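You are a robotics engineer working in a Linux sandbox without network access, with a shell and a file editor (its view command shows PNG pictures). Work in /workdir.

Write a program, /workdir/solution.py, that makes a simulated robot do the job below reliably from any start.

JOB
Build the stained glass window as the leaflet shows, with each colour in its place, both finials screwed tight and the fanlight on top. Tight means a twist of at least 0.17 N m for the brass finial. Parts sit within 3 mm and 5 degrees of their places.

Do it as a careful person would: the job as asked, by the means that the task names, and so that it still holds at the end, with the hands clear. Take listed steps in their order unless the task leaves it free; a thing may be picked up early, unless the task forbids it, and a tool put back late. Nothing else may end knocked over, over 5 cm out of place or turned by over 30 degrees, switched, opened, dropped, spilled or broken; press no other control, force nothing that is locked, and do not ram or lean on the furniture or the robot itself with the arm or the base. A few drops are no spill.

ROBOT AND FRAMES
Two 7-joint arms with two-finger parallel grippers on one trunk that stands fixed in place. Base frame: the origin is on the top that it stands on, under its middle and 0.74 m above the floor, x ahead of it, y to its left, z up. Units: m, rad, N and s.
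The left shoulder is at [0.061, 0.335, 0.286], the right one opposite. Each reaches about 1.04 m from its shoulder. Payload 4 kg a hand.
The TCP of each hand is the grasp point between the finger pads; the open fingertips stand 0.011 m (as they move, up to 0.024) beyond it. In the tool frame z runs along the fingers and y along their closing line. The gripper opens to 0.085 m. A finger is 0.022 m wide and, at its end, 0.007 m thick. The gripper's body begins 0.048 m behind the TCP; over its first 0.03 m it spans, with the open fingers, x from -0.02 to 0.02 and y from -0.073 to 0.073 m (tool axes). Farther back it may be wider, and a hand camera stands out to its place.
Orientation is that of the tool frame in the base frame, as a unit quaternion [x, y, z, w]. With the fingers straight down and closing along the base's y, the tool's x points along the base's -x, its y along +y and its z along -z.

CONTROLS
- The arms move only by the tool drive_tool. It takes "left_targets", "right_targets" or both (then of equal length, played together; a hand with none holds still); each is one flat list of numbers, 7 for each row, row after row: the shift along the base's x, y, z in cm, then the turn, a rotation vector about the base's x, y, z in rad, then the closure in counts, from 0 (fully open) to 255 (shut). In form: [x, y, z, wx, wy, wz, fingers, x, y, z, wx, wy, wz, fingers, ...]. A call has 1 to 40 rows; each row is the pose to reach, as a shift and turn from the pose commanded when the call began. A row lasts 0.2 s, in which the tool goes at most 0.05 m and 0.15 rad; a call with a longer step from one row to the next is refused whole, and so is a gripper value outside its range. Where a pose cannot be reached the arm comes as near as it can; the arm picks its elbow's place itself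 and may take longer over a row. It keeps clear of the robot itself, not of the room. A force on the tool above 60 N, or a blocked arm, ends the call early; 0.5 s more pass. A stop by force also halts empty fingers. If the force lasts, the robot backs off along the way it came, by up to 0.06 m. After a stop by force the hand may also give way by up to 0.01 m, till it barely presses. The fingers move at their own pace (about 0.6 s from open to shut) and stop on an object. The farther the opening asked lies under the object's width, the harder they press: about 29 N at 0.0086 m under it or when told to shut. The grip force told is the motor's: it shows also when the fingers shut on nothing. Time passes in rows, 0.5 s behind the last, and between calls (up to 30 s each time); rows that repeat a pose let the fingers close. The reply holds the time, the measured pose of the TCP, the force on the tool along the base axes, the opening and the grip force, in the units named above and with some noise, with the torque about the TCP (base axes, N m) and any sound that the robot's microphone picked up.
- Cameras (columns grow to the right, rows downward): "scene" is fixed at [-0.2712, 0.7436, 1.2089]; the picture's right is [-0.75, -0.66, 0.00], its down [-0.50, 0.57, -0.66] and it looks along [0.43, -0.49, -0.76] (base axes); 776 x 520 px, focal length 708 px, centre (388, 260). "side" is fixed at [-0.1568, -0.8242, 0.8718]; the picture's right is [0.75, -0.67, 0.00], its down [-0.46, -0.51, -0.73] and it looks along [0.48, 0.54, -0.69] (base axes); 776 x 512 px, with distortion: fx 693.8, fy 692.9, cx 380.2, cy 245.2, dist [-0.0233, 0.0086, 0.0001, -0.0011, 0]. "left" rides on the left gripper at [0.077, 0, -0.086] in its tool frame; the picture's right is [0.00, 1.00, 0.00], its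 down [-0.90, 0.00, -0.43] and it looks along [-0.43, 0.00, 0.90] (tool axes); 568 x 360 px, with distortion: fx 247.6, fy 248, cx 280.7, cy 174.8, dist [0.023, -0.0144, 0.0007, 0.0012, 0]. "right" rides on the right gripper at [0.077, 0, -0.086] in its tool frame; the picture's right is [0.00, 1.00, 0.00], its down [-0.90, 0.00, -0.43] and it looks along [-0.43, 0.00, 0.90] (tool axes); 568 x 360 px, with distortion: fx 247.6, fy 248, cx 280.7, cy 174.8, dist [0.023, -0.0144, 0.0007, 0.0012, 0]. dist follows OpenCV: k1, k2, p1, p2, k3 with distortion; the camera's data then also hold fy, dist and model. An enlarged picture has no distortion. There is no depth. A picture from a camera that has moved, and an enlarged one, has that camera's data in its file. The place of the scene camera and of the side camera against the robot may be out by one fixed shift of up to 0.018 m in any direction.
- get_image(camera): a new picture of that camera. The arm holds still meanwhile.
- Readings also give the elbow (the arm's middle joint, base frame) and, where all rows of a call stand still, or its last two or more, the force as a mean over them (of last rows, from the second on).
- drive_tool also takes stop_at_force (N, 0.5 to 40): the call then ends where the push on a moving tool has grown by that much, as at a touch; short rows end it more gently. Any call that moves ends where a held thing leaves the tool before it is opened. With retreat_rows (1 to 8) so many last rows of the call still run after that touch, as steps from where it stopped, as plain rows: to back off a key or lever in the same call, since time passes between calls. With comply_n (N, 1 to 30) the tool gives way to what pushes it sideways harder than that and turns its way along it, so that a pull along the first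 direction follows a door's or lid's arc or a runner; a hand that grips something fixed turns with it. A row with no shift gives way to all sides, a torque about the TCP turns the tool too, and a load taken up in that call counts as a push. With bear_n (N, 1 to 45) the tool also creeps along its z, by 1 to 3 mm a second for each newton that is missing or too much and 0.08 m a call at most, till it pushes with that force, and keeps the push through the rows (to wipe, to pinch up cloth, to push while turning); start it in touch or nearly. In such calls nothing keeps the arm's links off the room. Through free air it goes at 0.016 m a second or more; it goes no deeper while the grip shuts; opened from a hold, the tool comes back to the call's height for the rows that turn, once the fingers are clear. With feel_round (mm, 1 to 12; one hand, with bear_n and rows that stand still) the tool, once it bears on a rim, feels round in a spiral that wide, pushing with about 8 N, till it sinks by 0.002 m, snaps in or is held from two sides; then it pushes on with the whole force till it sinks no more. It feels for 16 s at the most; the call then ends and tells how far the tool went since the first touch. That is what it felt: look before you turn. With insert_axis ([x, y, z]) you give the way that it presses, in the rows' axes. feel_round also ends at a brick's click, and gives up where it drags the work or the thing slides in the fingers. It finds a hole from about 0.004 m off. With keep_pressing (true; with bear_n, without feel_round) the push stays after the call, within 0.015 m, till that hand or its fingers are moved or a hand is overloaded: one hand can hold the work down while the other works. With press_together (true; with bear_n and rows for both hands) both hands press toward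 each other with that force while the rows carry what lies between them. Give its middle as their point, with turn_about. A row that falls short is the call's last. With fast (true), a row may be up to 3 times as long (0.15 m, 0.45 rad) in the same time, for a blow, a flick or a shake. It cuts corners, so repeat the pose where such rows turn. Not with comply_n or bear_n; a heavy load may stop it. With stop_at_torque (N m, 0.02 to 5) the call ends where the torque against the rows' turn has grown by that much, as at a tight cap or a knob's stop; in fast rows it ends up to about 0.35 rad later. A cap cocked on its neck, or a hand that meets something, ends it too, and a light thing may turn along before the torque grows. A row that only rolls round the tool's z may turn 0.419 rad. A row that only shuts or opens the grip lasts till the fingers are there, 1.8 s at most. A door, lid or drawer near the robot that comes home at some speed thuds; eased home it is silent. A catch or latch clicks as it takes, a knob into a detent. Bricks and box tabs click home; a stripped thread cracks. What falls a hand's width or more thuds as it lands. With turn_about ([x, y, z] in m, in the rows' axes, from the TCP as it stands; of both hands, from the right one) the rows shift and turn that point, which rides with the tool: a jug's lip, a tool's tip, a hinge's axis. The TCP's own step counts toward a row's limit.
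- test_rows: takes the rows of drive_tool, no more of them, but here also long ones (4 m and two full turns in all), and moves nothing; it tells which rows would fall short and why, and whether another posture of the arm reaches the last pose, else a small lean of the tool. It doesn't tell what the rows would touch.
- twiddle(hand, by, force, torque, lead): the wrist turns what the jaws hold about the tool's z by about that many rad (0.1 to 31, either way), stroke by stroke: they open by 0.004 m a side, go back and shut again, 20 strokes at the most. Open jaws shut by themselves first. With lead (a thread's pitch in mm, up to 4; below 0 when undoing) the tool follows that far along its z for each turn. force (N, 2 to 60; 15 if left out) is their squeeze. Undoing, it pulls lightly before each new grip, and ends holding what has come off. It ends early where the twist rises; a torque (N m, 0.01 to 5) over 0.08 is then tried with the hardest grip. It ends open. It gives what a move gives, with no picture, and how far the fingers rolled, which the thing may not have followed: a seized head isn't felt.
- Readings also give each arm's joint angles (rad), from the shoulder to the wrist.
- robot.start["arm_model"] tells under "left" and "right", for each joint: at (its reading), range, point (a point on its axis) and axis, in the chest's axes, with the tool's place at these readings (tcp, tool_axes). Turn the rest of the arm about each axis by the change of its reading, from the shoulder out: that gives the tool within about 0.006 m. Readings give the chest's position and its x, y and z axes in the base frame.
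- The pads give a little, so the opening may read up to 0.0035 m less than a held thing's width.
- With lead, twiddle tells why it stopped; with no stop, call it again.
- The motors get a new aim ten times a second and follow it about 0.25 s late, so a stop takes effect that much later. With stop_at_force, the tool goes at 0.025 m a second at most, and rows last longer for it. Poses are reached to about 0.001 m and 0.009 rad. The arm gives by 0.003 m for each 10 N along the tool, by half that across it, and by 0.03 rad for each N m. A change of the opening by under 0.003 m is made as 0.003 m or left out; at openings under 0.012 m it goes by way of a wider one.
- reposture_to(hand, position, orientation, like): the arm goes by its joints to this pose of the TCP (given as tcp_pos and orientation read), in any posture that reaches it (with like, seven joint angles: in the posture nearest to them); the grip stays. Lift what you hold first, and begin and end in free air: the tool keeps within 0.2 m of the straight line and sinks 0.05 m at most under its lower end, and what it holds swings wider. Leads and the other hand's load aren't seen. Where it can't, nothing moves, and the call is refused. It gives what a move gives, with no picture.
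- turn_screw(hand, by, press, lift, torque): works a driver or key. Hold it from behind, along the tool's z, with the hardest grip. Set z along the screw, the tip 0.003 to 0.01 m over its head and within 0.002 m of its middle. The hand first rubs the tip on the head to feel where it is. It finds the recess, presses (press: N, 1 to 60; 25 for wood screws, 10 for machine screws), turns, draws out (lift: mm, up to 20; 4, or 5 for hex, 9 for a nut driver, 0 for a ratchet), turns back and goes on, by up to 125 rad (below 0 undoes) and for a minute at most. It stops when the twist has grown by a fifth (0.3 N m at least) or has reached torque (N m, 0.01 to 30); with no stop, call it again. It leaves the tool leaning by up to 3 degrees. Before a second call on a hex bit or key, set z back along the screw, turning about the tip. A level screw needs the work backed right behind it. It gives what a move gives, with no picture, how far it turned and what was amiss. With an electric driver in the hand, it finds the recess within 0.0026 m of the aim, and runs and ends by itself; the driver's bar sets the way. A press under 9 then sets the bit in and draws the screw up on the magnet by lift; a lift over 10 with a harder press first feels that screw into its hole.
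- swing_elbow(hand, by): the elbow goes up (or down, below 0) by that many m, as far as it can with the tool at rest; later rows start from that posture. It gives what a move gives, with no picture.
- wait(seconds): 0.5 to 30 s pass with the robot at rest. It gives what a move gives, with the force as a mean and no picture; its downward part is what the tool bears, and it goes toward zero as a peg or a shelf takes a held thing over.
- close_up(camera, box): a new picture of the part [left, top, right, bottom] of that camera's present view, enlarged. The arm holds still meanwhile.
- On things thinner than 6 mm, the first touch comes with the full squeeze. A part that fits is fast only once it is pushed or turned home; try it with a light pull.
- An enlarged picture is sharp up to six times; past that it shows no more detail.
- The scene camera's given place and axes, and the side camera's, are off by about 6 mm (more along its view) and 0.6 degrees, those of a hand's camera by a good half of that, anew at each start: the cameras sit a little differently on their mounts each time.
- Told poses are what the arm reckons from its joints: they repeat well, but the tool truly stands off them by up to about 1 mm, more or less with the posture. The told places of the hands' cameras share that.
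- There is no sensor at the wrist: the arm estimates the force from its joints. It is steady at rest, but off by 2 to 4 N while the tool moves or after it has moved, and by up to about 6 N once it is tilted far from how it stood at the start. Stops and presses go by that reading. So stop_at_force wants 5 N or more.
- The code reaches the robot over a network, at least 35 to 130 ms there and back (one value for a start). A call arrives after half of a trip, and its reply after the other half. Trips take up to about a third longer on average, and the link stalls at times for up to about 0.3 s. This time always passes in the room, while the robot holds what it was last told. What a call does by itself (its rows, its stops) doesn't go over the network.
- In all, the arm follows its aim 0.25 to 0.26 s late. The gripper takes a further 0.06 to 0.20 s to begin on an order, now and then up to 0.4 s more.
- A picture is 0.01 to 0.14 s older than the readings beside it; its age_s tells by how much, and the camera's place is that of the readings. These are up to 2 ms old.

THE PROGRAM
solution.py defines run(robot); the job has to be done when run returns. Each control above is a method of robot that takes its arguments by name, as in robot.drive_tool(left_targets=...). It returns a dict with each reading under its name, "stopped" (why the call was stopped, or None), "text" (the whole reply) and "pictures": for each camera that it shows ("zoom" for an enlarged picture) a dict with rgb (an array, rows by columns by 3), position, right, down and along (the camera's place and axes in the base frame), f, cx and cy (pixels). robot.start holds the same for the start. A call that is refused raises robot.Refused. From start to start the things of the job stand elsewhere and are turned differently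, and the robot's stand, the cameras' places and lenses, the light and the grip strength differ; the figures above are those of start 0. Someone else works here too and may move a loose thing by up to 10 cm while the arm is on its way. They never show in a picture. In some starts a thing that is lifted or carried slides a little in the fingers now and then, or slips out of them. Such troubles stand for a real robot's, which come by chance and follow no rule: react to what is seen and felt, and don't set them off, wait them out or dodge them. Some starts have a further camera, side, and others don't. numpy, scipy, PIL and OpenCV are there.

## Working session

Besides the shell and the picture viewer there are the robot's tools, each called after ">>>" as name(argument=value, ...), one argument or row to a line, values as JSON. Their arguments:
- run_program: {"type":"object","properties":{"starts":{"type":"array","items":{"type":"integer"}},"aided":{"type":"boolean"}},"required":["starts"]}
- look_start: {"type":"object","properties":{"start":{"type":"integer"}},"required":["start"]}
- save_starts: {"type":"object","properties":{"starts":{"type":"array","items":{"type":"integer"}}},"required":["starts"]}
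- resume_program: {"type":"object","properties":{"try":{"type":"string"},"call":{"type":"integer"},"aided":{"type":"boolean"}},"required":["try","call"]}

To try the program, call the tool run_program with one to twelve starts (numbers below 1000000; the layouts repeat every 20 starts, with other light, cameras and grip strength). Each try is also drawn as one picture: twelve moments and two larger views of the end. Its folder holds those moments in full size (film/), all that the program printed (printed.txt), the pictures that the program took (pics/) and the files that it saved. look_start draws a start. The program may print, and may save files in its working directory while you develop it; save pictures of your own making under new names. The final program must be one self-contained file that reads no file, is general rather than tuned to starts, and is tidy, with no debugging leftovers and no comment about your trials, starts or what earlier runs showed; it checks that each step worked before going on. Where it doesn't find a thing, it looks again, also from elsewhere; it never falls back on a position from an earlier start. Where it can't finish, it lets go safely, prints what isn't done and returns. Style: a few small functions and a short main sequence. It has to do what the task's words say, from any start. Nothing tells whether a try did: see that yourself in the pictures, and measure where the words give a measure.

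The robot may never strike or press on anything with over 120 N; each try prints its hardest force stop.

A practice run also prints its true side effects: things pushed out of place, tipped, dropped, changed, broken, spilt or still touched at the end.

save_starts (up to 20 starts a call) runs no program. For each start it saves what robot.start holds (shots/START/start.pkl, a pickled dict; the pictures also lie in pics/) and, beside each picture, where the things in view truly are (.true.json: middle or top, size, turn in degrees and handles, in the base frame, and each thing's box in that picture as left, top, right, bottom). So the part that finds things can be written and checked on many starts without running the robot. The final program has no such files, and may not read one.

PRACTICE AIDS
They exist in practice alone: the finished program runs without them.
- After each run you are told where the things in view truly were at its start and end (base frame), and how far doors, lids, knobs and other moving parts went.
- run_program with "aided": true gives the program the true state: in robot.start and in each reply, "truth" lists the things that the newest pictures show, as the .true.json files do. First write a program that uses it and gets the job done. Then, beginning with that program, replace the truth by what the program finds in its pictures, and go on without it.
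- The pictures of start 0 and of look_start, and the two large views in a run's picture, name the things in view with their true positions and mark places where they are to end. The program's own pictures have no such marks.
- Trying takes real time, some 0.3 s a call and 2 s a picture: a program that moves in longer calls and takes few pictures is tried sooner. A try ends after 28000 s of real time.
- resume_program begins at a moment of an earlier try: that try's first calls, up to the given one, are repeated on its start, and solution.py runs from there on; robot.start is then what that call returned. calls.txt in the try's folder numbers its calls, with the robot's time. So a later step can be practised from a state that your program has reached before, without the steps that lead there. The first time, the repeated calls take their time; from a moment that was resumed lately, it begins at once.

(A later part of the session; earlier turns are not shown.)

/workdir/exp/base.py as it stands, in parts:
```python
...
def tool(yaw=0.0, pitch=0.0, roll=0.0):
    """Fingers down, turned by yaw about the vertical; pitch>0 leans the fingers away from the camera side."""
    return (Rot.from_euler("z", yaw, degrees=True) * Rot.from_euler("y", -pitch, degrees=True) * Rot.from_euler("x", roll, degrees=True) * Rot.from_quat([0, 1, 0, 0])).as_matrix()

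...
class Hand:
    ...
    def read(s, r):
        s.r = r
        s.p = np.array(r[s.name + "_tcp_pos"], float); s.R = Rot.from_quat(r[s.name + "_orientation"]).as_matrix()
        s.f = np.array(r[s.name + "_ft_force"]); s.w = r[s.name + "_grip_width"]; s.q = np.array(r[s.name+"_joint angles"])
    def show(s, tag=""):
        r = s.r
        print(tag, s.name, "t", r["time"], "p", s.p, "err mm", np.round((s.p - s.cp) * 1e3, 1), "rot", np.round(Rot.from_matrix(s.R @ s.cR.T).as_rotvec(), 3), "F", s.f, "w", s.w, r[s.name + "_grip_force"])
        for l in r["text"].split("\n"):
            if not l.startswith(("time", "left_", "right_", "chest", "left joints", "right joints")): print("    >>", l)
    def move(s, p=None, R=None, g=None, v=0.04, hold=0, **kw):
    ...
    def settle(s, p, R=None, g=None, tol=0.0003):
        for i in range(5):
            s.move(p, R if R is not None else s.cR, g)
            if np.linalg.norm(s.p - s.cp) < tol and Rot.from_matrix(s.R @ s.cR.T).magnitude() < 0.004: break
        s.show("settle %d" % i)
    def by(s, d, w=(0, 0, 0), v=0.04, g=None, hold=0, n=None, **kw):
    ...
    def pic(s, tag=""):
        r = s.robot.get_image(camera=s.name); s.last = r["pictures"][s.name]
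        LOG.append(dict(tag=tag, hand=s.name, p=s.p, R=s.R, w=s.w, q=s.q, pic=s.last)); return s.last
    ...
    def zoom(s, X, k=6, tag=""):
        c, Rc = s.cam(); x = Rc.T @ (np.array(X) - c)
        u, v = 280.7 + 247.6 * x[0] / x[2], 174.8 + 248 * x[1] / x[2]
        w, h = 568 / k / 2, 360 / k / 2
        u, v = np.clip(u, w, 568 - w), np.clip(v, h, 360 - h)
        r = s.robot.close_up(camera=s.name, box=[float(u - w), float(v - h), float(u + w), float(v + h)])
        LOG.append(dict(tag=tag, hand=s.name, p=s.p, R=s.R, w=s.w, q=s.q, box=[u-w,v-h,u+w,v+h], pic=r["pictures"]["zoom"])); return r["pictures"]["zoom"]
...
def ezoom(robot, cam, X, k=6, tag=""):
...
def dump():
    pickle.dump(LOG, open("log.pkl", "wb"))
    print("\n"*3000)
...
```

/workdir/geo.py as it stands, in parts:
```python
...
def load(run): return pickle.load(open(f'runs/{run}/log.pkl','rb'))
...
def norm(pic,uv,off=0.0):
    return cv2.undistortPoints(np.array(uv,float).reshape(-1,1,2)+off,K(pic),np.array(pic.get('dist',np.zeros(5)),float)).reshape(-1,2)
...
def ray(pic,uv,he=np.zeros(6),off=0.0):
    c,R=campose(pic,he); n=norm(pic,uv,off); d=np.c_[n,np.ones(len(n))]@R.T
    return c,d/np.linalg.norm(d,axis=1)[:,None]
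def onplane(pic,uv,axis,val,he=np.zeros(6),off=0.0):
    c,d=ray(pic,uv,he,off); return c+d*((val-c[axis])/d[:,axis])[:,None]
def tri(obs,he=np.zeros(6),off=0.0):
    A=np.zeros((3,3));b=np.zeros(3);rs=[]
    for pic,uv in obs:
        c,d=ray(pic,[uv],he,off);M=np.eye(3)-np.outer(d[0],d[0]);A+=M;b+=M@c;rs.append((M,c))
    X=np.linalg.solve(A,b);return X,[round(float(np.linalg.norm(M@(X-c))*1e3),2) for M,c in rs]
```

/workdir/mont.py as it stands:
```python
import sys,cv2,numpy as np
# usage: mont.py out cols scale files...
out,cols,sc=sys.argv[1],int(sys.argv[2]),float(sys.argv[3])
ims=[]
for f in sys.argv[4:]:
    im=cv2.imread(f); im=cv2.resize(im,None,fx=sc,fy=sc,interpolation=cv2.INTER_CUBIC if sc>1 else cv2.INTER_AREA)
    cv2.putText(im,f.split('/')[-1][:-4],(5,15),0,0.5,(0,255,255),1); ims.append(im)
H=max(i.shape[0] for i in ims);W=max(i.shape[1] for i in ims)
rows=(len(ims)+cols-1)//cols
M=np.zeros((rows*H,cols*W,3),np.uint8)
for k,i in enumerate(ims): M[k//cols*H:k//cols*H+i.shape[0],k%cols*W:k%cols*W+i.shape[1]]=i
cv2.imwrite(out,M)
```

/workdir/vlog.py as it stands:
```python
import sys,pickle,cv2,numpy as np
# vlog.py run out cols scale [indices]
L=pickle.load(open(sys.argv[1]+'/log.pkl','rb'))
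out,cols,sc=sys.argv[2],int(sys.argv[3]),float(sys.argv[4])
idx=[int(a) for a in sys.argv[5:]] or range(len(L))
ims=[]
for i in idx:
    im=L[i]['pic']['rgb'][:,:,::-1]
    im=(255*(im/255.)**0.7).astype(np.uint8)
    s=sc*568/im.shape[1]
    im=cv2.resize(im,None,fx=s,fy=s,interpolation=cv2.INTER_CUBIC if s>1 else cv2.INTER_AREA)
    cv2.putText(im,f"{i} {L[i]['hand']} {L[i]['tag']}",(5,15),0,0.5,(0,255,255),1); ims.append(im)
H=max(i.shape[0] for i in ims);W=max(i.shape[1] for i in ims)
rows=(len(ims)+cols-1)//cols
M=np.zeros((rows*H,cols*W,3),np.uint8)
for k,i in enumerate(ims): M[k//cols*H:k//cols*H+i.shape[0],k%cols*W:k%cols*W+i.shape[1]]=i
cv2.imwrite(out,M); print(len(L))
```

View /workdir/tmp/a.png

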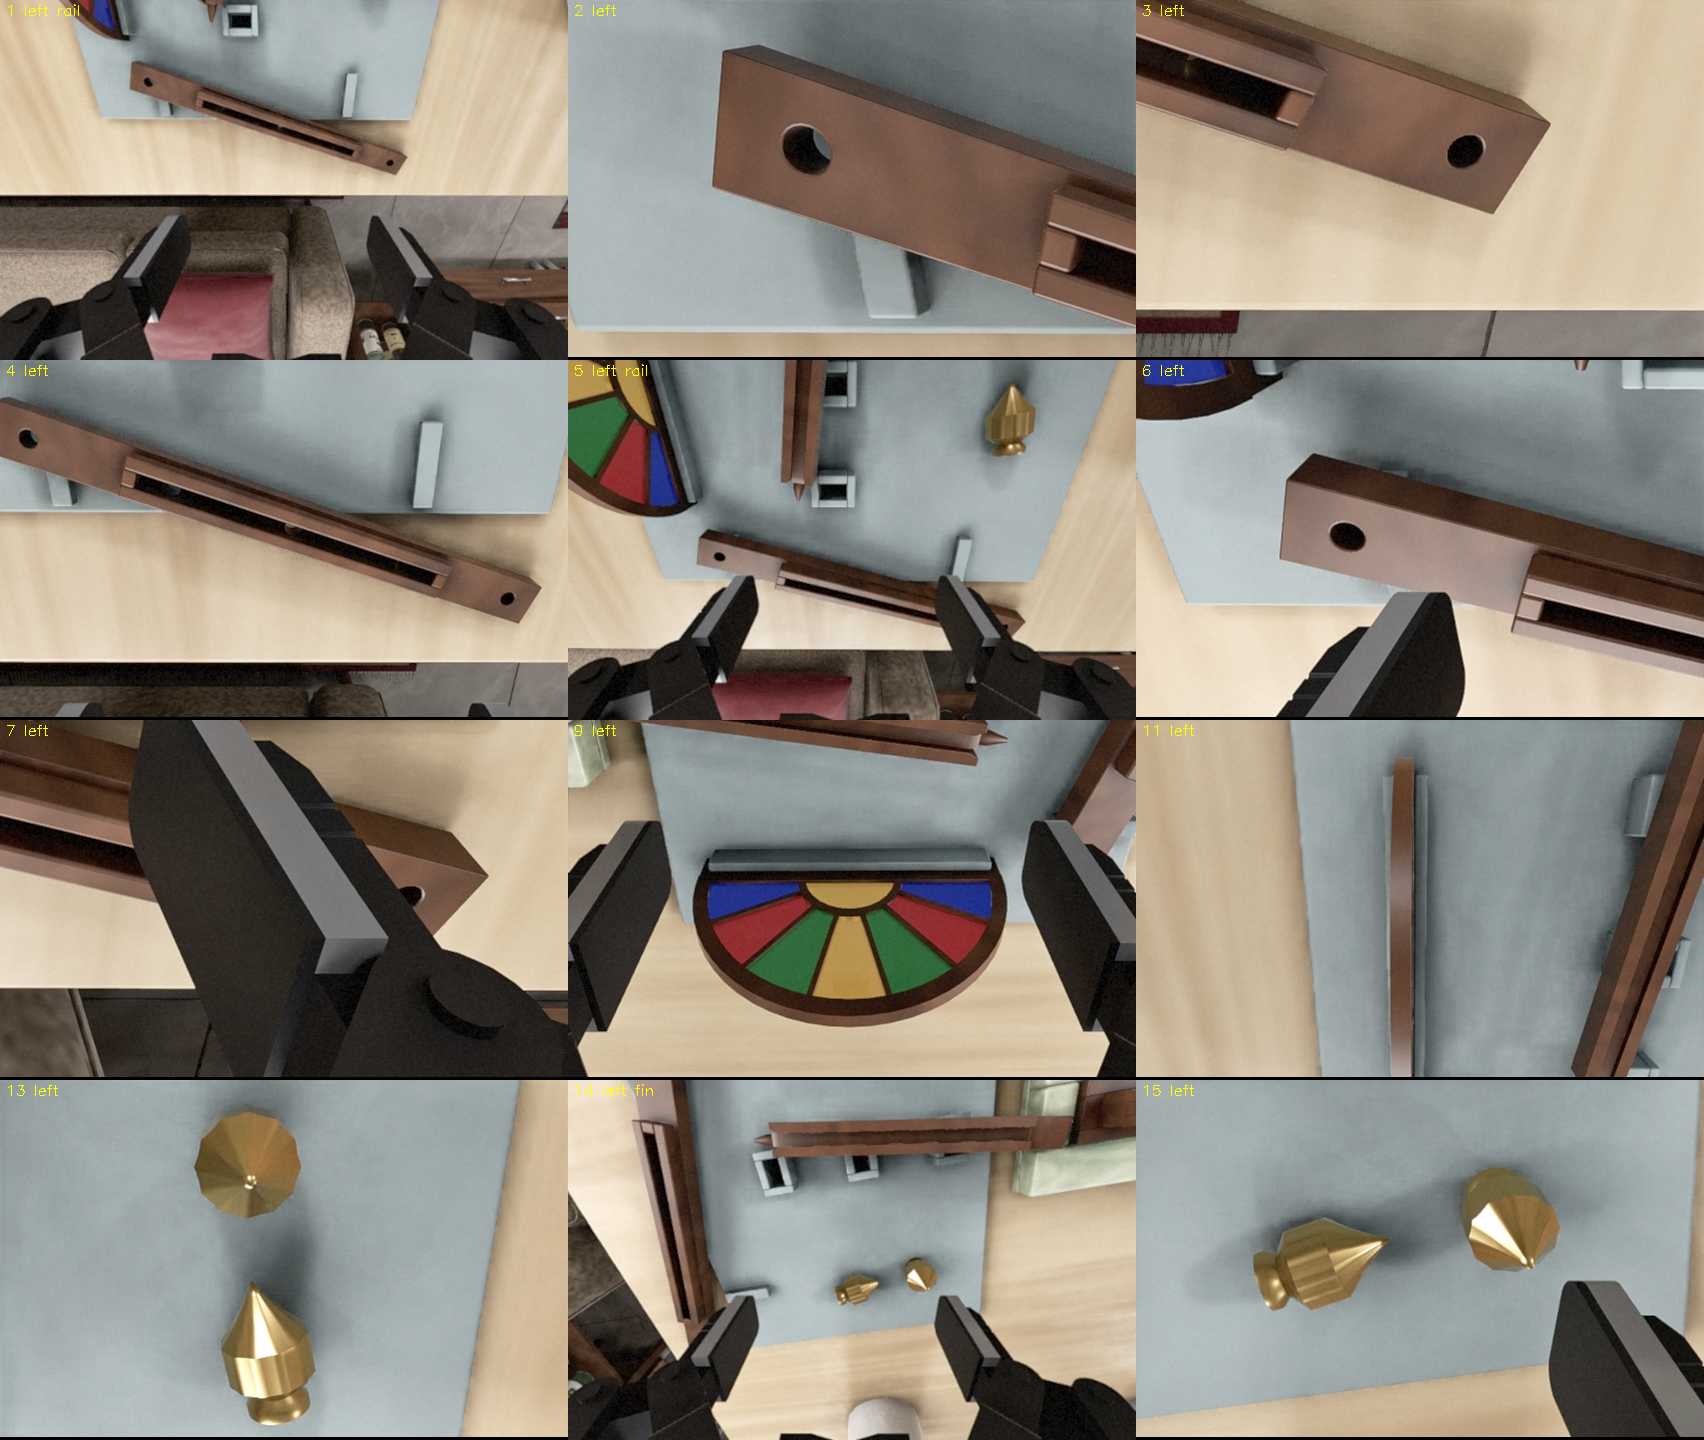

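```bash
cd /workdir; cat > m2.py <<'EOF'
from geo import *
np.set_printoptions(precision=4,suppress=True)
he=np.array([1.02,1.25,2.34,0.63,-0.3,0.52])*1e-3
A=[l['pic'] for l in load('004_start0')];C=[l['pic'] for l in load('008_start0')];B=[l['pic'] for l in load('005_start0')]
def T(n,*o): X,e=tri(o,he,0.5); print(n,X,e); return X
def P(n,pic,uv,ax,val): print(n,onplane(pic,uv,ax,val,he,0.5).round(4).tolist())
h1=T('hole far',(C[2],(239,149)),(C[6],(211,176)),(A[15],(58,91)),(A[19],(224,321)))
a=T('far top c1',(C[2],(155,54)),(C[6],(151,119)))
b=T('far top c2',(C[2],(145,186)),(C[6],(144,198)))
c=T('far bot c1',(C[2],(185,46)),(C[6],(178,94)))
d=T('near top c1',(C[3],(414,124)),(C[7],(488,156)))
e=T('box far c2',(C[2],(465,293)),(C[6],(376,272)))
u=(d-a)/np.linalg.norm(d-a); v=b-a; v-=u*(u@v); v/=np.linalg.norm(v); n=np.cross(u,v); n*=np.sign(n[2]); print(u,v,n)
def PL(nm,pic,uv,h):
    c0,dd=ray(pic,uv,he,0.5); t=(h-(c0-a)@n)/(dd@n); X=c0+dd*t[:,None]-a; print(nm,np.round(np.c_[X@u,X@v]*1e3,1).tolist())
for nm,X in zip('h1 b c d e'.split(),(h1,b,c,d,e)): print(nm,np.round(np.array([u,v,n])@(X-a)*1e3,1))
PL('near',C[3],[(329,151),(358,213),(414,124)],0)
PL('holew',C[2],[(214,147),(264,151)],0)
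hh=n@(e-a)
PL('box',C[2],[(465,293),(484,195),(478,224),(474,264),(505,231),(503,272)],hh)
PL('box',C[3],[(151,149),(186,80),(163,124),(180,97),(141,117),(152,89)],hh)
print('fan'); P('fanface',C[9],[(127,190),(438,190),(282,296),(141,163),(424,163),(282,280),(135,150),(430,150)],0,0.487)
T('fan corner',(C[11],(257,38)),(C[9],(130,160)))
P('fanside',C[11],[(257,38),(276,38),(248,56),(292,56)],2,0.012)
P('fantop',C[11],[(253,280),(276,280)],2,0.08)
T('fin tip',(C[13],(250,102)),(C[15],(394,187)),(A[17],(261,289)))
T('fin2 tip',(C[13],(252,203)),(C[15],(253,160)),(A[17],(382,227)))
P('finw',C[13],[(195,85),(301,85)],2,0.03)
P('fin2',C[13],[(252,203),(221,272),(309,262),(227,308),(315,302),(247,326),(310,324),(278,346)],2,0.02)
EOF
python3 m2.py
```

```text
hole far [0.4722 0.4171 0.0312] [0.56, 0.42, 0.37, 0.58]
far top c1 [0.4828 0.4014 0.0314] [0.13, 0.13]
far top c2 [0.4899 0.4229 0.0315] [0.17, 0.17]
far bot c1 [0.4831 0.4005 0.0192] [0.36, 0.36]
near top c1 [0.2198 0.4929 0.0152] [0.09, 0.09]
box far c2 [0.4337 0.4402 0.0377] [0.1, 0.1]
[-0.9429  0.328  -0.0578] [0.3281 0.9446 0.0079] [-0.0572  0.0115  0.9983]
h1 [15.1 11.3  0.6]
b [ 0.4 22.6 -0. ]
c [  0.1  -0.9 -12.2]
d [278.9  -0.    0. ]
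e [58.7 20.6  9.6]
near [[264.1, 11.4], [278.5, 22.7], [279.0, -0.1]]
holew [[11.0, 12.0], [19.2, 9.9]]
box [[58.8, 20.6], [58.6, 2.8], [58.6, 8.0], [59.3, 15.0], [63.3, 7.6], [64.4, 14.7]]
box [[221.0, 20.5], [220.9, 4.7], [220.9, 14.7], [221.5, 8.3], [215.8, 14.8], [215.1, 8.6]]
fan
fanface [[0.487, 0.2424, 0.0495], [0.487, 0.3789, 0.0502], [0.487, 0.3107, 0.0997], [0.487, 0.2441, 0.0324], [0.487, 0.3772, 0.0331], [0.487, 0.3107, 0.0935], [0.487, 0.2388, 0.0231], [0.487, 0.3824, 0.024]]
fan corner [0.4989 0.2337 0.0169] [0.77, 0.77]
fanside [[0.4994, 0.2339, 0.012], [0.492, 0.2339, 0.012], [0.503, 0.2401, 0.012], [0.4857, 0.2399, 0.012]]
fantop [[0.4988, 0.3092, 0.08], [0.4913, 0.3091, 0.08]]
fin tip [0.2898 0.2754 0.0463] [0.56, 0.36, 0.73]
fin2 tip [0.2863 0.3087 0.0185] [1.32, 0.53, 0.96]
finw [[0.3021, 0.275, 0.03], [0.2773, 0.2751, 0.03]]
fin2 [[0.2876, 0.3087, 0.02], [0.2957, 0.3293, 0.02], [0.2715, 0.3263, 0.02], [0.294, 0.3408, 0.02], [0.2691, 0.3389, 0.02], [0.2882, 0.3468, 0.02], [0.2701, 0.3462, 0.02], [0.279, 0.3536, 0.02]]
```

```bash
cd /workdir; grep -n "98.7 s" runs/007_start0/calls.txt
cat > exp/e6.py <<'EOF'
def run(robot):
    L, Rr = Hand(robot, "left"), Hand(robot, "right")
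    u = -np.array([-0.9429, 0.328, -0.0578]); n = np.array([-0.0572, 0.0115, 0.9983])
    R = Rot.from_matrix(np.array([u, np.cross(-n, u), -n]).T).as_matrix()
    P = np.array([0.355, 0.4579, 0.0234]) + n * 0.014
    L.move([0.36, 0.44, 0.28], tool(120), g=110); L.move(P + n * 0.08, R); L.settle(P, R); L.move(g=255); L.pic("rail")
    L.by([0, 0, 0.05], v=0.01); L.move([0.45, 0.40, 0.28], tool(90)); L.pic("rail")
    L.move([0.50, 0.10, 0.30], tool(90))
    L.move([0.52, 0.05, 0.36], tool(90, 0, 70))
    Rr.move([0.42, -0.25, 0.36], tool(180)); Rr.move([0.52, -0.12, 0.33], tool(200, -10)); Rr.pic()
    ezoom(robot, "scene", [0.52, 0.05, 0.36], 3); ezoom(robot, "side", [0.52, 0.05, 0.36], 3)
    Rr.move([0.35, -0.30, 0.36], tool(180))
    L.move([0.50, 0.05, 0.30], tool(90))
    L.move([0.3907, 0.0283, 0.28]); L.settle([0.3907, 0.0283, 0.238]); L.pic("rail")
    L.by([0, 0, -0.035], v=0.005, stop_at_force=7); L.pic()
    ezoom(robot, "scene", [0.39, 0.03, 0.19], 4); ezoom(robot, "side", [0.39, 0.03, 0.19], 4)
    L.move(g=110); L.by([0, 0, 0.08])
    print("FINIAL")
    L.move([0.29, 0.275, 0.28], g=110); L.move([0.29, 0.275, 0.10]); L.settle([0.2898, 0.2754, 0.037]); L.move(g=255); L.pic("fin")
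    L.by([0, 0, 0.05], v=0.01); L.move([0.29, 0.275, 0.28]); L.pic("fin"); L.zoom(L.p - [0, 0, 0.015], 4)
    L.move([0.3907, 0.1533, 0.27]); L.settle([0.3907, 0.1533, 0.24]); L.zoom(L.p - [0, 0, 0.025], 4)
    L.by([0, 0, -0.02], v=0.003, stop_at_force=6); L.zoom(L.p - [0, 0, 0.025], 4)
    ezoom(robot, "scene", [0.39, 0.153, 0.2], 6)
    dump()
EOF
cat exp/base.py exp/e6.py > solution.py
```

```text
67:67 98.7 s drive_tool
```

>>> resume_program(
  try="007_start0",
  call=67,
  aided=true,
)

```text
start 0: the program ran to its end; ended at 160 s after 62 calls; force stops 0; side effects: or finial1 is still touched; picture: runs/009_start0/film.png
truly, at the start (base frame, m): orosi window frame middle [0.391, 0.028, 0.103], turned -90.0 degrees; grooved bar middle [0.39, 0.37, 0.102], turned -90.0 degrees; grooved bar middle [0.39, 0.31, 0.102], turned -90.0 degrees; grooved bar middle [0.39, 0.25, 0.102], turned -90.0 degrees; red pane middle [0.405, -0.42, 0.033], turned -90.0 degrees; blue pane middle [0.405, -0.5, 0.033], turned -90.0 degrees; blue pane middle [0.48, -0.5, 0.033], turned -90.0 degrees; red pane middle [0.48, -0.34, 0.033], turned -90.0 degrees; yellow pane middle [0.33, -0.34, 0.033], turned -90.0 degrees; green pane middle [0.255, -0.42, 0.033], turned -90.0 degrees; green pane middle [0.33, -0.42, 0.033], turned -90.0 degrees; yellow pane middle [0.48, -0.42, 0.033], turned -90.0 degrees; blue pane middle [0.405, -0.34, 0.033], turned -90.0 degrees; red pane middle [0.255, -0.34, 0.033], turned -90.0 degrees; red pane middle [0.33, -0.5, 0.033], turned -90.0 degrees; blue pane middle [0.254, -0.5, 0.033], turned -90.0 degrees
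truly, at the end (base frame, m): orosi window frame middle [0.391, 0.028, 0.103], turned -90.0 degrees; grooved bar middle [0.391, -0.033, 0.1], turned -90.0 degrees; grooved bar middle [0.391, 0.028, 0.1], turned -90.0 degrees; grooved bar middle [0.391, 0.089, 0.1], turned -90.0 degrees; red pane middle [0.405, -0.42, 0.033], turned -90.0 degrees; blue pane middle [0.405, -0.5, 0.033], turned -90.0 degrees; blue pane middle [0.48, -0.5, 0.033], turned -90.0 degrees; red pane middle [0.48, -0.34, 0.033], turned -90.0 degrees; yellow pane middle [0.33, -0.34, 0.033], turned -90.0 degrees; green pane middle [0.255, -0.42, 0.033], turned -90.0 degrees; green pane middle [0.33, -0.42, 0.033], turned -90.0 degrees; yellow pane middle [0.48, -0.42, 0.033], turned -90.0 degrees; blue pane middle [0.405, -0.34, 0.033], turned -90.0 degrees; red pane middle [0.255, -0.34, 0.033], turned -90.0 degrees; red pane middle [0.33, -0.5, 0.033], turned -90.0 degrees; blue pane middle [0.254, -0.5, 0.033], turned -90.0 degrees
```

```bash
cd /workdir; grep -v '^$' runs/009_start0/printed.txt | cut -c1-150 ; tail -3 runs/009_start0/calls.txt; python3 vlog.py runs/009_start0 tmp/a.png 3 1 1 2 3 4 5 7 10 11 12 13 14
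```

```text
settle 4 left t 108.8 p [0.3536 0.4582 0.0378] err mm [-0.6  0.1  0.4] rot [ 0.002 -0.002 -0.001] F [ 2.3 -0.9  0. ] w 0.0488 0.0
move left t 110.5 p [0.3541 0.4578 0.0371] err mm [-0.1 -0.3 -0.3] rot [ 0.002 -0.002 -0.001] F [ 1.6 -1.6  0.2] w 0.024 29.0
by left t 112.3 p [0.3543 0.458  0.0872] err mm [ 0.1 -0.1 -0.2] rot [ 0.002 -0.002 -0.001] F [ 1.8 -0.9 -1.3] w 0.024 28.7
move left t 120.0 p [0.5084 0.0828 0.3234] err mm [-11.6  32.8 -36.6] rot [-0.011 -0.81   0.012] F [ 2.5 -0.9 -1. ] w 0.024 29.2
    >> left hand out of reach, approached as far as the arm can: row 4 (row 4: joint 6 at its end (1 is at the shoulder); short by 0.003 m and 0.07 ra
settle 4 left t 134.2 p [0.3917 0.0282 0.2374] err mm [ 1.  -0.1 -0.6] rot [-0.001  0.001  0.003] F [ 1.5 -1.5 -0.4] w 0.024 29.1
by left t 136.7 p [0.3916 0.0281 0.2091] err mm [ 0.9 -0.2  6.1] rot [-0.    -0.003  0.   ] F [ 1.8 -1.3  0.8] w 0.024 29.2
    >> stopped in row 8 (left hand): the force on the tool changed by as much as was asked; the commanded pose now lies on the row's line, as far alon
move left t 138.1 p [0.3917 0.0282 0.209 ] err mm [ 0.1  0.1 -0.1] rot [-0.006  0.003  0.   ] F [ 1.7 -1.5  0.2] w 0.0484 0.1
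by left t 139.3 p [0.391 0.028 0.289] err mm [-0.6 -0.1 -0.1] rot [-0.007  0.004  0.   ] F [ 0.7 -1.4 -1.1] w 0.0488 0.0
FINIAL
settle 4 left t 147.1 p [0.2898 0.2744 0.0369] err mm [ 0.  -1.  -0.1] rot [0.    0.003 0.003] F [ 2.1 -0.8  0.7] w 0.0488 0.0
move left t 148.8 p [0.2897 0.2744 0.037 ] err mm [-0.1 -1.   0. ] rot [-0.007 -0.004  0.001] F [ 0.8 -1.  -0.1] w 0.0248 28.8
by left t 150.6 p [0.29   0.2746 0.0872] err mm [ 0.2 -0.8  0.2] rot [-0.007 -0.004  0.003] F [ 0.9 -0.9  0.1] w 0.0248 28.9
settle 4 left t 157.9 p [0.3912 0.1528 0.2396] err mm [ 0.5 -0.5 -0.4] rot [ 0.001 -0.004 -0.001] F [ 1.7 -1.3 -0.7] w 0.0248 28.2
by left t 159.6 p [0.3911 0.1527 0.2299] err mm [ 0.4 -0.6  9.9] rot [ 0.001 -0.001 -0.003] F [ 1.4 -0.2  1.7] w 0.0248 28.3
    >> stopped in row 5 (left hand): the force on the tool changed by as much as was asked; the commanded pose now lies on the row's line, as far alon
127 159.6 s close_up
128 159.7 s get_image
129 159.8 s close_up
15
```

View /workdir/tmp/a.png

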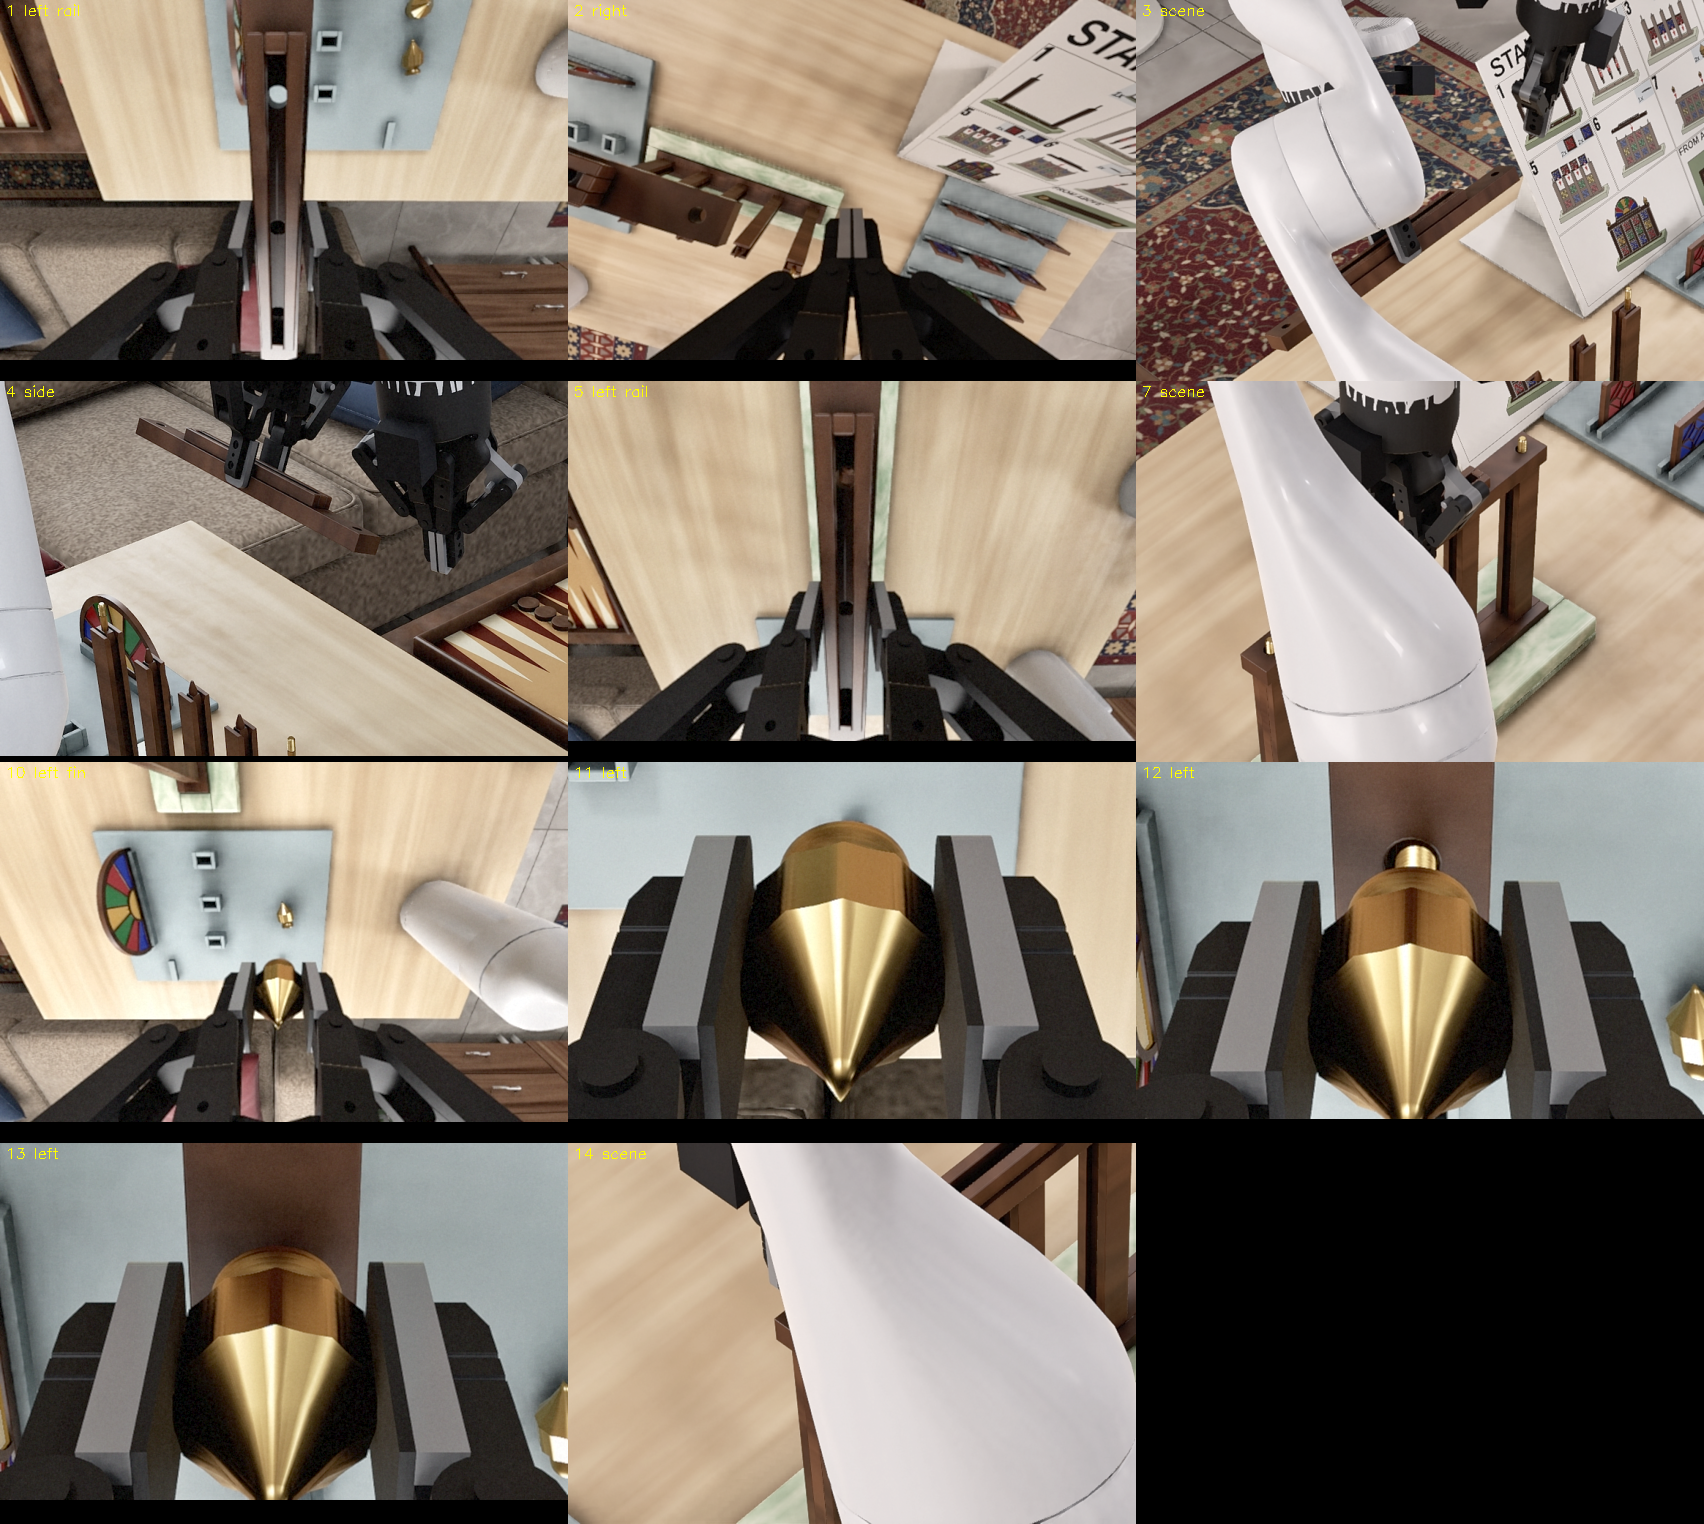

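```bash
cd /workdir; sed -n 124,127p runs/009_start0/calls.txt; cat > exp/e7.py <<'EOF'
def run(robot):
    L, Rr = Hand(robot, "left"), Hand(robot, "right")
    for k in range(3):
        r = robot.twiddle(hand="left", by=31, force=15, torque=0.25, lead=1.0); L.read(r); L.show("twiddle"); print(r["left_joint angles"], r["left_ft_torque"], [k for k in r if not k.startswith(("left_","right_"))])
        L.zoom(L.p - [0, 0, 0.025], 3)
        if r["stopped"] or "twist" in r["text"]: break
    L.g = 110; L.cR = L.R; L.by([0, 0, 0.06], g=110)
    L.move([0.39, 0.20, 0.28], tool(90)); L.zoom([0.39, 0.153, 0.2], 4)
    print("LYING")
    a = np.array([0.2876 - 0.279, 0.3087 - 0.3536, 0]); a /= np.linalg.norm(a)
    c = np.array([0.2826, 0.3335, 0.020]); yaw = np.degrees(np.arctan2(-a[1], -a[0]))
    R = tool(yaw, 45); print(yaw, R[:, 2], a)
    L.move([0.33, 0.33, 0.28], tool(yaw)); 
    print(robot.test_rows(left_targets=[float(x) for x in [*((c - L.p) * 100), *Rot.from_matrix(R @ L.R.T).as_rotvec(), 110]])["text"])
    L.move([0.36, 0.33, 0.2], tool(90))
    for gain in (1.0, 0.5):
      for P in ([0.45, 0.3, 0.2], [0.495, 0.31, 0.15]):
        L.move(P, tool(90)); es = [np.round((L.p - P) * 1e3, 1).tolist()]
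        for i in range(6):
            d = (P - L.p) * gain; w = Rot.from_matrix(tool(90) @ L.R.T).as_rotvec() * gain
            L.read(robot.drive_tool(left_targets=[float(x) for x in [*d * 100, *w, 110]])); es.append(np.round((L.p - P) * 1e3, 1).tolist())
        print(gain, es)
    print("FAN")
    L.move(g=180); L.settle([0.4951, 0.31, 0.092]); L.move(g=255); L.by([0, 0, 0.03], v=0.01); L.move([0.495, 0.31, 0.34]); L.pic("fan")
    L.move([0.3907, 0.0283, 0.34]); L.settle([0.3907, 0.0283, 0.292]); L.pic("fan")
    L.by([0, 0, -0.02], v=0.004, stop_at_force=6); L.move(g=180); L.by([0, 0, 0.06]); L.pic()
    L.move([0.27, 0.03, 0.34], tool(90)); L.pic(); ezoom(robot, "scene", [0.39, 0.03, 0.19], 3)
    dump()
EOF
cat exp/base.py exp/e7.py > solution.py
```

```text
124 157.9 s drive_tool
125 158.0 s close_up
126 159.6 s drive_tool
127 159.6 s close_up
```

>>> resume_program(
  try="009_start0",
  call=126,
  aided=true,
)

```text
start 0: the program ran to its end; ended at 404 s after 65 calls; force stops 0; side effects: none; picture: runs/010_start0/film.png
truly, at the start (base frame, m): orosi window frame middle [0.391, 0.028, 0.103], turned -90.0 degrees; grooved bar middle [0.39, 0.37, 0.102], turned -90.0 degrees; grooved bar middle [0.39, 0.31, 0.102], turned -90.0 degrees; grooved bar middle [0.39, 0.25, 0.102], turned -90.0 degrees; red pane middle [0.405, -0.42, 0.033], turned -90.0 degrees; blue pane middle [0.405, -0.5, 0.033], turned -90.0 degrees; blue pane middle [0.48, -0.5, 0.033], turned -90.0 degrees; red pane middle [0.48, -0.34, 0.033], turned -90.0 degrees; yellow pane middle [0.33, -0.34, 0.033], turned -90.0 degrees; green pane middle [0.255, -0.42, 0.033], turned -90.0 degrees; green pane middle [0.33, -0.42, 0.033], turned -90.0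 degrees; yellow pane middle [0.48, -0.42, 0.033], turned -90.0 degrees; blue pane middle [0.405, -0.34, 0.033], turned -90.0 degrees; red pane middle [0.255, -0.34, 0.033], turned -90.0 degrees; red pane middle [0.33, -0.5, 0.033], turned -90.0 degrees; blue pane middle [0.254, -0.5, 0.033], turned -90.0 degrees
truly, at the end (base frame, m): orosi window frame middle [0.391, 0.028, 0.103], turned -90.0 degrees; grooved bar middle [0.391, -0.033, 0.1], turned -90.0 degrees; grooved bar middle [0.39, 0.028, 0.099], turned -90.0 degrees; grooved bar middle [0.391, 0.089, 0.099], turned -90.0 degrees; red pane middle [0.405, -0.42, 0.033], turned -90.0 degrees; blue pane middle [0.405, -0.5, 0.033], turned -90.0 degrees; blue pane middle [0.48, -0.5, 0.033], turned -90.0 degrees; red pane middle [0.48, -0.34, 0.033], turned -90.0 degrees; yellow pane middle [0.33, -0.34, 0.033], turned -90.0 degrees; green pane middle [0.255, -0.42, 0.033], turned -90.0 degrees; green pane middle [0.33, -0.42, 0.033], turned -90.0 degrees; yellow pane middle [0.48, -0.42, 0.033], turned -90.0 degrees; blue pane middle [0.405, -0.34, 0.033], turned -90.0 degrees; red pane middle [0.255, -0.34, 0.033], turned -90.0 degrees; red pane middle [0.33, -0.5, 0.033], turned -90.0 degrees; blue pane middle [0.254, -0.5, 0.033], turned -90.0 degrees
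```

```bash
cd /workdir; grep -v '^$' runs/010_start0/printed.txt | cut -c1-420 ; python3 vlog.py runs/010_start0 tmp/a.png 3 0.9
```

```text
twiddle left t 222.2 p [0.3913 0.1532 0.2279] err mm [ 0.2  0.6 -2.2] rot [ 2.000e-03 -1.000e-02 -2.801e+00] F [ 1.4 -0.5 -1.6] w 0.0372 0.0
    >> fingers rolled: 15.359
    >> strokes: 6
[-0.417, 0.759, -1.545, 1.822, 0.777, 1.361, 3.063] [0.11, 0.35, 0.0] ['stopped', 'text', 'time', 'chest position', 'chest axes', 'fingers rolled', 'strokes', 'truth', 'pictures']
twiddle left t 293.7 p [0.3912 0.1539 0.225 ] err mm [ 0.1  1.3 -5.1] rot [-0.02  -0.016 -2.8  ] F [ 1.9 -1.5  0.8] w 0.0372 0.2
    >> fingers rolled: 15.708
    >> strokes: 6
[-0.421, 0.784, -1.553, 1.82, 0.784, 1.37, 3.06] [0.03, 0.21, 0.09] ['stopped', 'text', 'time', 'chest position', 'chest axes', 'fingers rolled', 'strokes', 'truth', 'pictures']
twiddle left t 350.9 p [0.391  0.1542 0.2235] err mm [-0.1  1.6 -6.6] rot [-0.022  0.006 -0.298] F [ 1.6 -1.5  0.3] w 0.0368 0.1
    >> fingers rolled: 6.51
    >> strokes: 6
    >> stopped: the twist at the wrist rose to the torque asked for
[-0.15, 0.36, -0.815, 1.836, 0.274, 1.066, 1.105] [0.25, 0.18, -0.2] ['stopped', 'text', 'time', 'chest position', 'chest axes', 'fingers rolled', 'strokes', 'truth', 'pictures']
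by left t 351.9 p [0.3908 0.1538 0.2837] err mm [-0.3  1.2 -6.4] rot [ 0.001 -0.002  0.   ] F [ 1.2  0.1 -0.4] w 0.0488 0.0
LYING
100.84292445051254 [-0.13301892  0.69448252 -0.70710678] [ 0.18811717 -0.98214659  0.        ]
every row is in reach
1.0 [[-0.2, 0.1, 0.9], [-0.2, 0.2, -0.2], [0.9, -0.4, 0.0], [0.0, 0.3, -0.4], [0.0, 0.2, -0.4], [-1.1, -0.7, 0.9], [0.7, 0.5, -0.6]]
1.0 [[0.1, 0.3, -0.2], [-0.3, 0.0, -0.2], [0.2, -0.2, 1.1], [-0.6, 0.2, -1.4], [0.7, -0.2, 1.2], [0.3, 0.4, -0.1], [-0.6, -0.4, -0.4]]
0.5 [[-0.6, 0.0, 0.1], [-0.2, 0.0, -0.1], [0.6, -0.1, 0.3], [0.5, 0.0, 0.2], [0.3, -0.2, 0.0], [0.2, -0.2, 0.0], [0.2, -0.2, 0.0]]
0.5 [[-0.1, 0.9, -0.3], [-0.5, -0.7, -0.1], [0.3, 0.4, -0.1], [-0.8, -0.5, 0.0], [0.1, 0.5, 0.7], [0.1, 0.4, -0.5], [0.0, -0.4, 0.2]]
FAN
move left t 381.4 p [0.4949 0.3097 0.15  ] err mm [-0.1 -0.3  0. ] rot [-0.006  0.    -0.001] F [ 2.6 -1.4 -0.6] w 0.0248 0.0
settle 4 left t 385.5 p [0.4956 0.3101 0.0922] err mm [0.5 0.1 0.2] rot [ 0.006 -0.     0.006] F [ 1.  -1.3  0.4] w 0.0248 0.1
move left t 386.7 p [0.4957 0.3096 0.0921] err mm [ 0.6 -0.4  0.1] rot [-0.001 -0.004  0.001] F [ 0.7  0.3 -0.9] w 0.006 27.4
by left t 388.0 p [0.4959 0.3102 0.1227] err mm [0.8 0.2 0.7] rot [-0.003 -0.006  0.001] F [ 1.9 -1.4 -1.5] w 0.006 27.7
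settle 4 left t 397.8 p [0.3906 0.0282 0.2921] err mm [-0.1 -0.1  0.1] rot [0.01  0.001 0.   ] F [ 1.6  0.2 -0.8] w 0.006 27.3
by left t 399.6 p [0.3915 0.028  0.2796] err mm [ 0.8 -0.3  7.6] rot [ 0.006 -0.     0.   ] F [ 1.9 -1.2  0.8] w 0.006 27.5
    >> stopped in row 6 (left hand): the force on the tool changed by as much as was asked; the commanded pose now lies on the row's line, as far along as the tool got
move left t 400.8 p [0.3914 0.028  0.2796] err mm [-0.1  0.   0. ] rot [ 0.006 -0.     0.   ] F [ 1.9 -1.3  0.5] w 0.0248 0.0
by left t 402.5 p [0.3908 0.0288 0.3385] err mm [-0.7  0.8 -1.1] rot [0.007 0.001 0.   ] F [ 2.7 -0.4  1. ] w 0.0248 0.0
9
```

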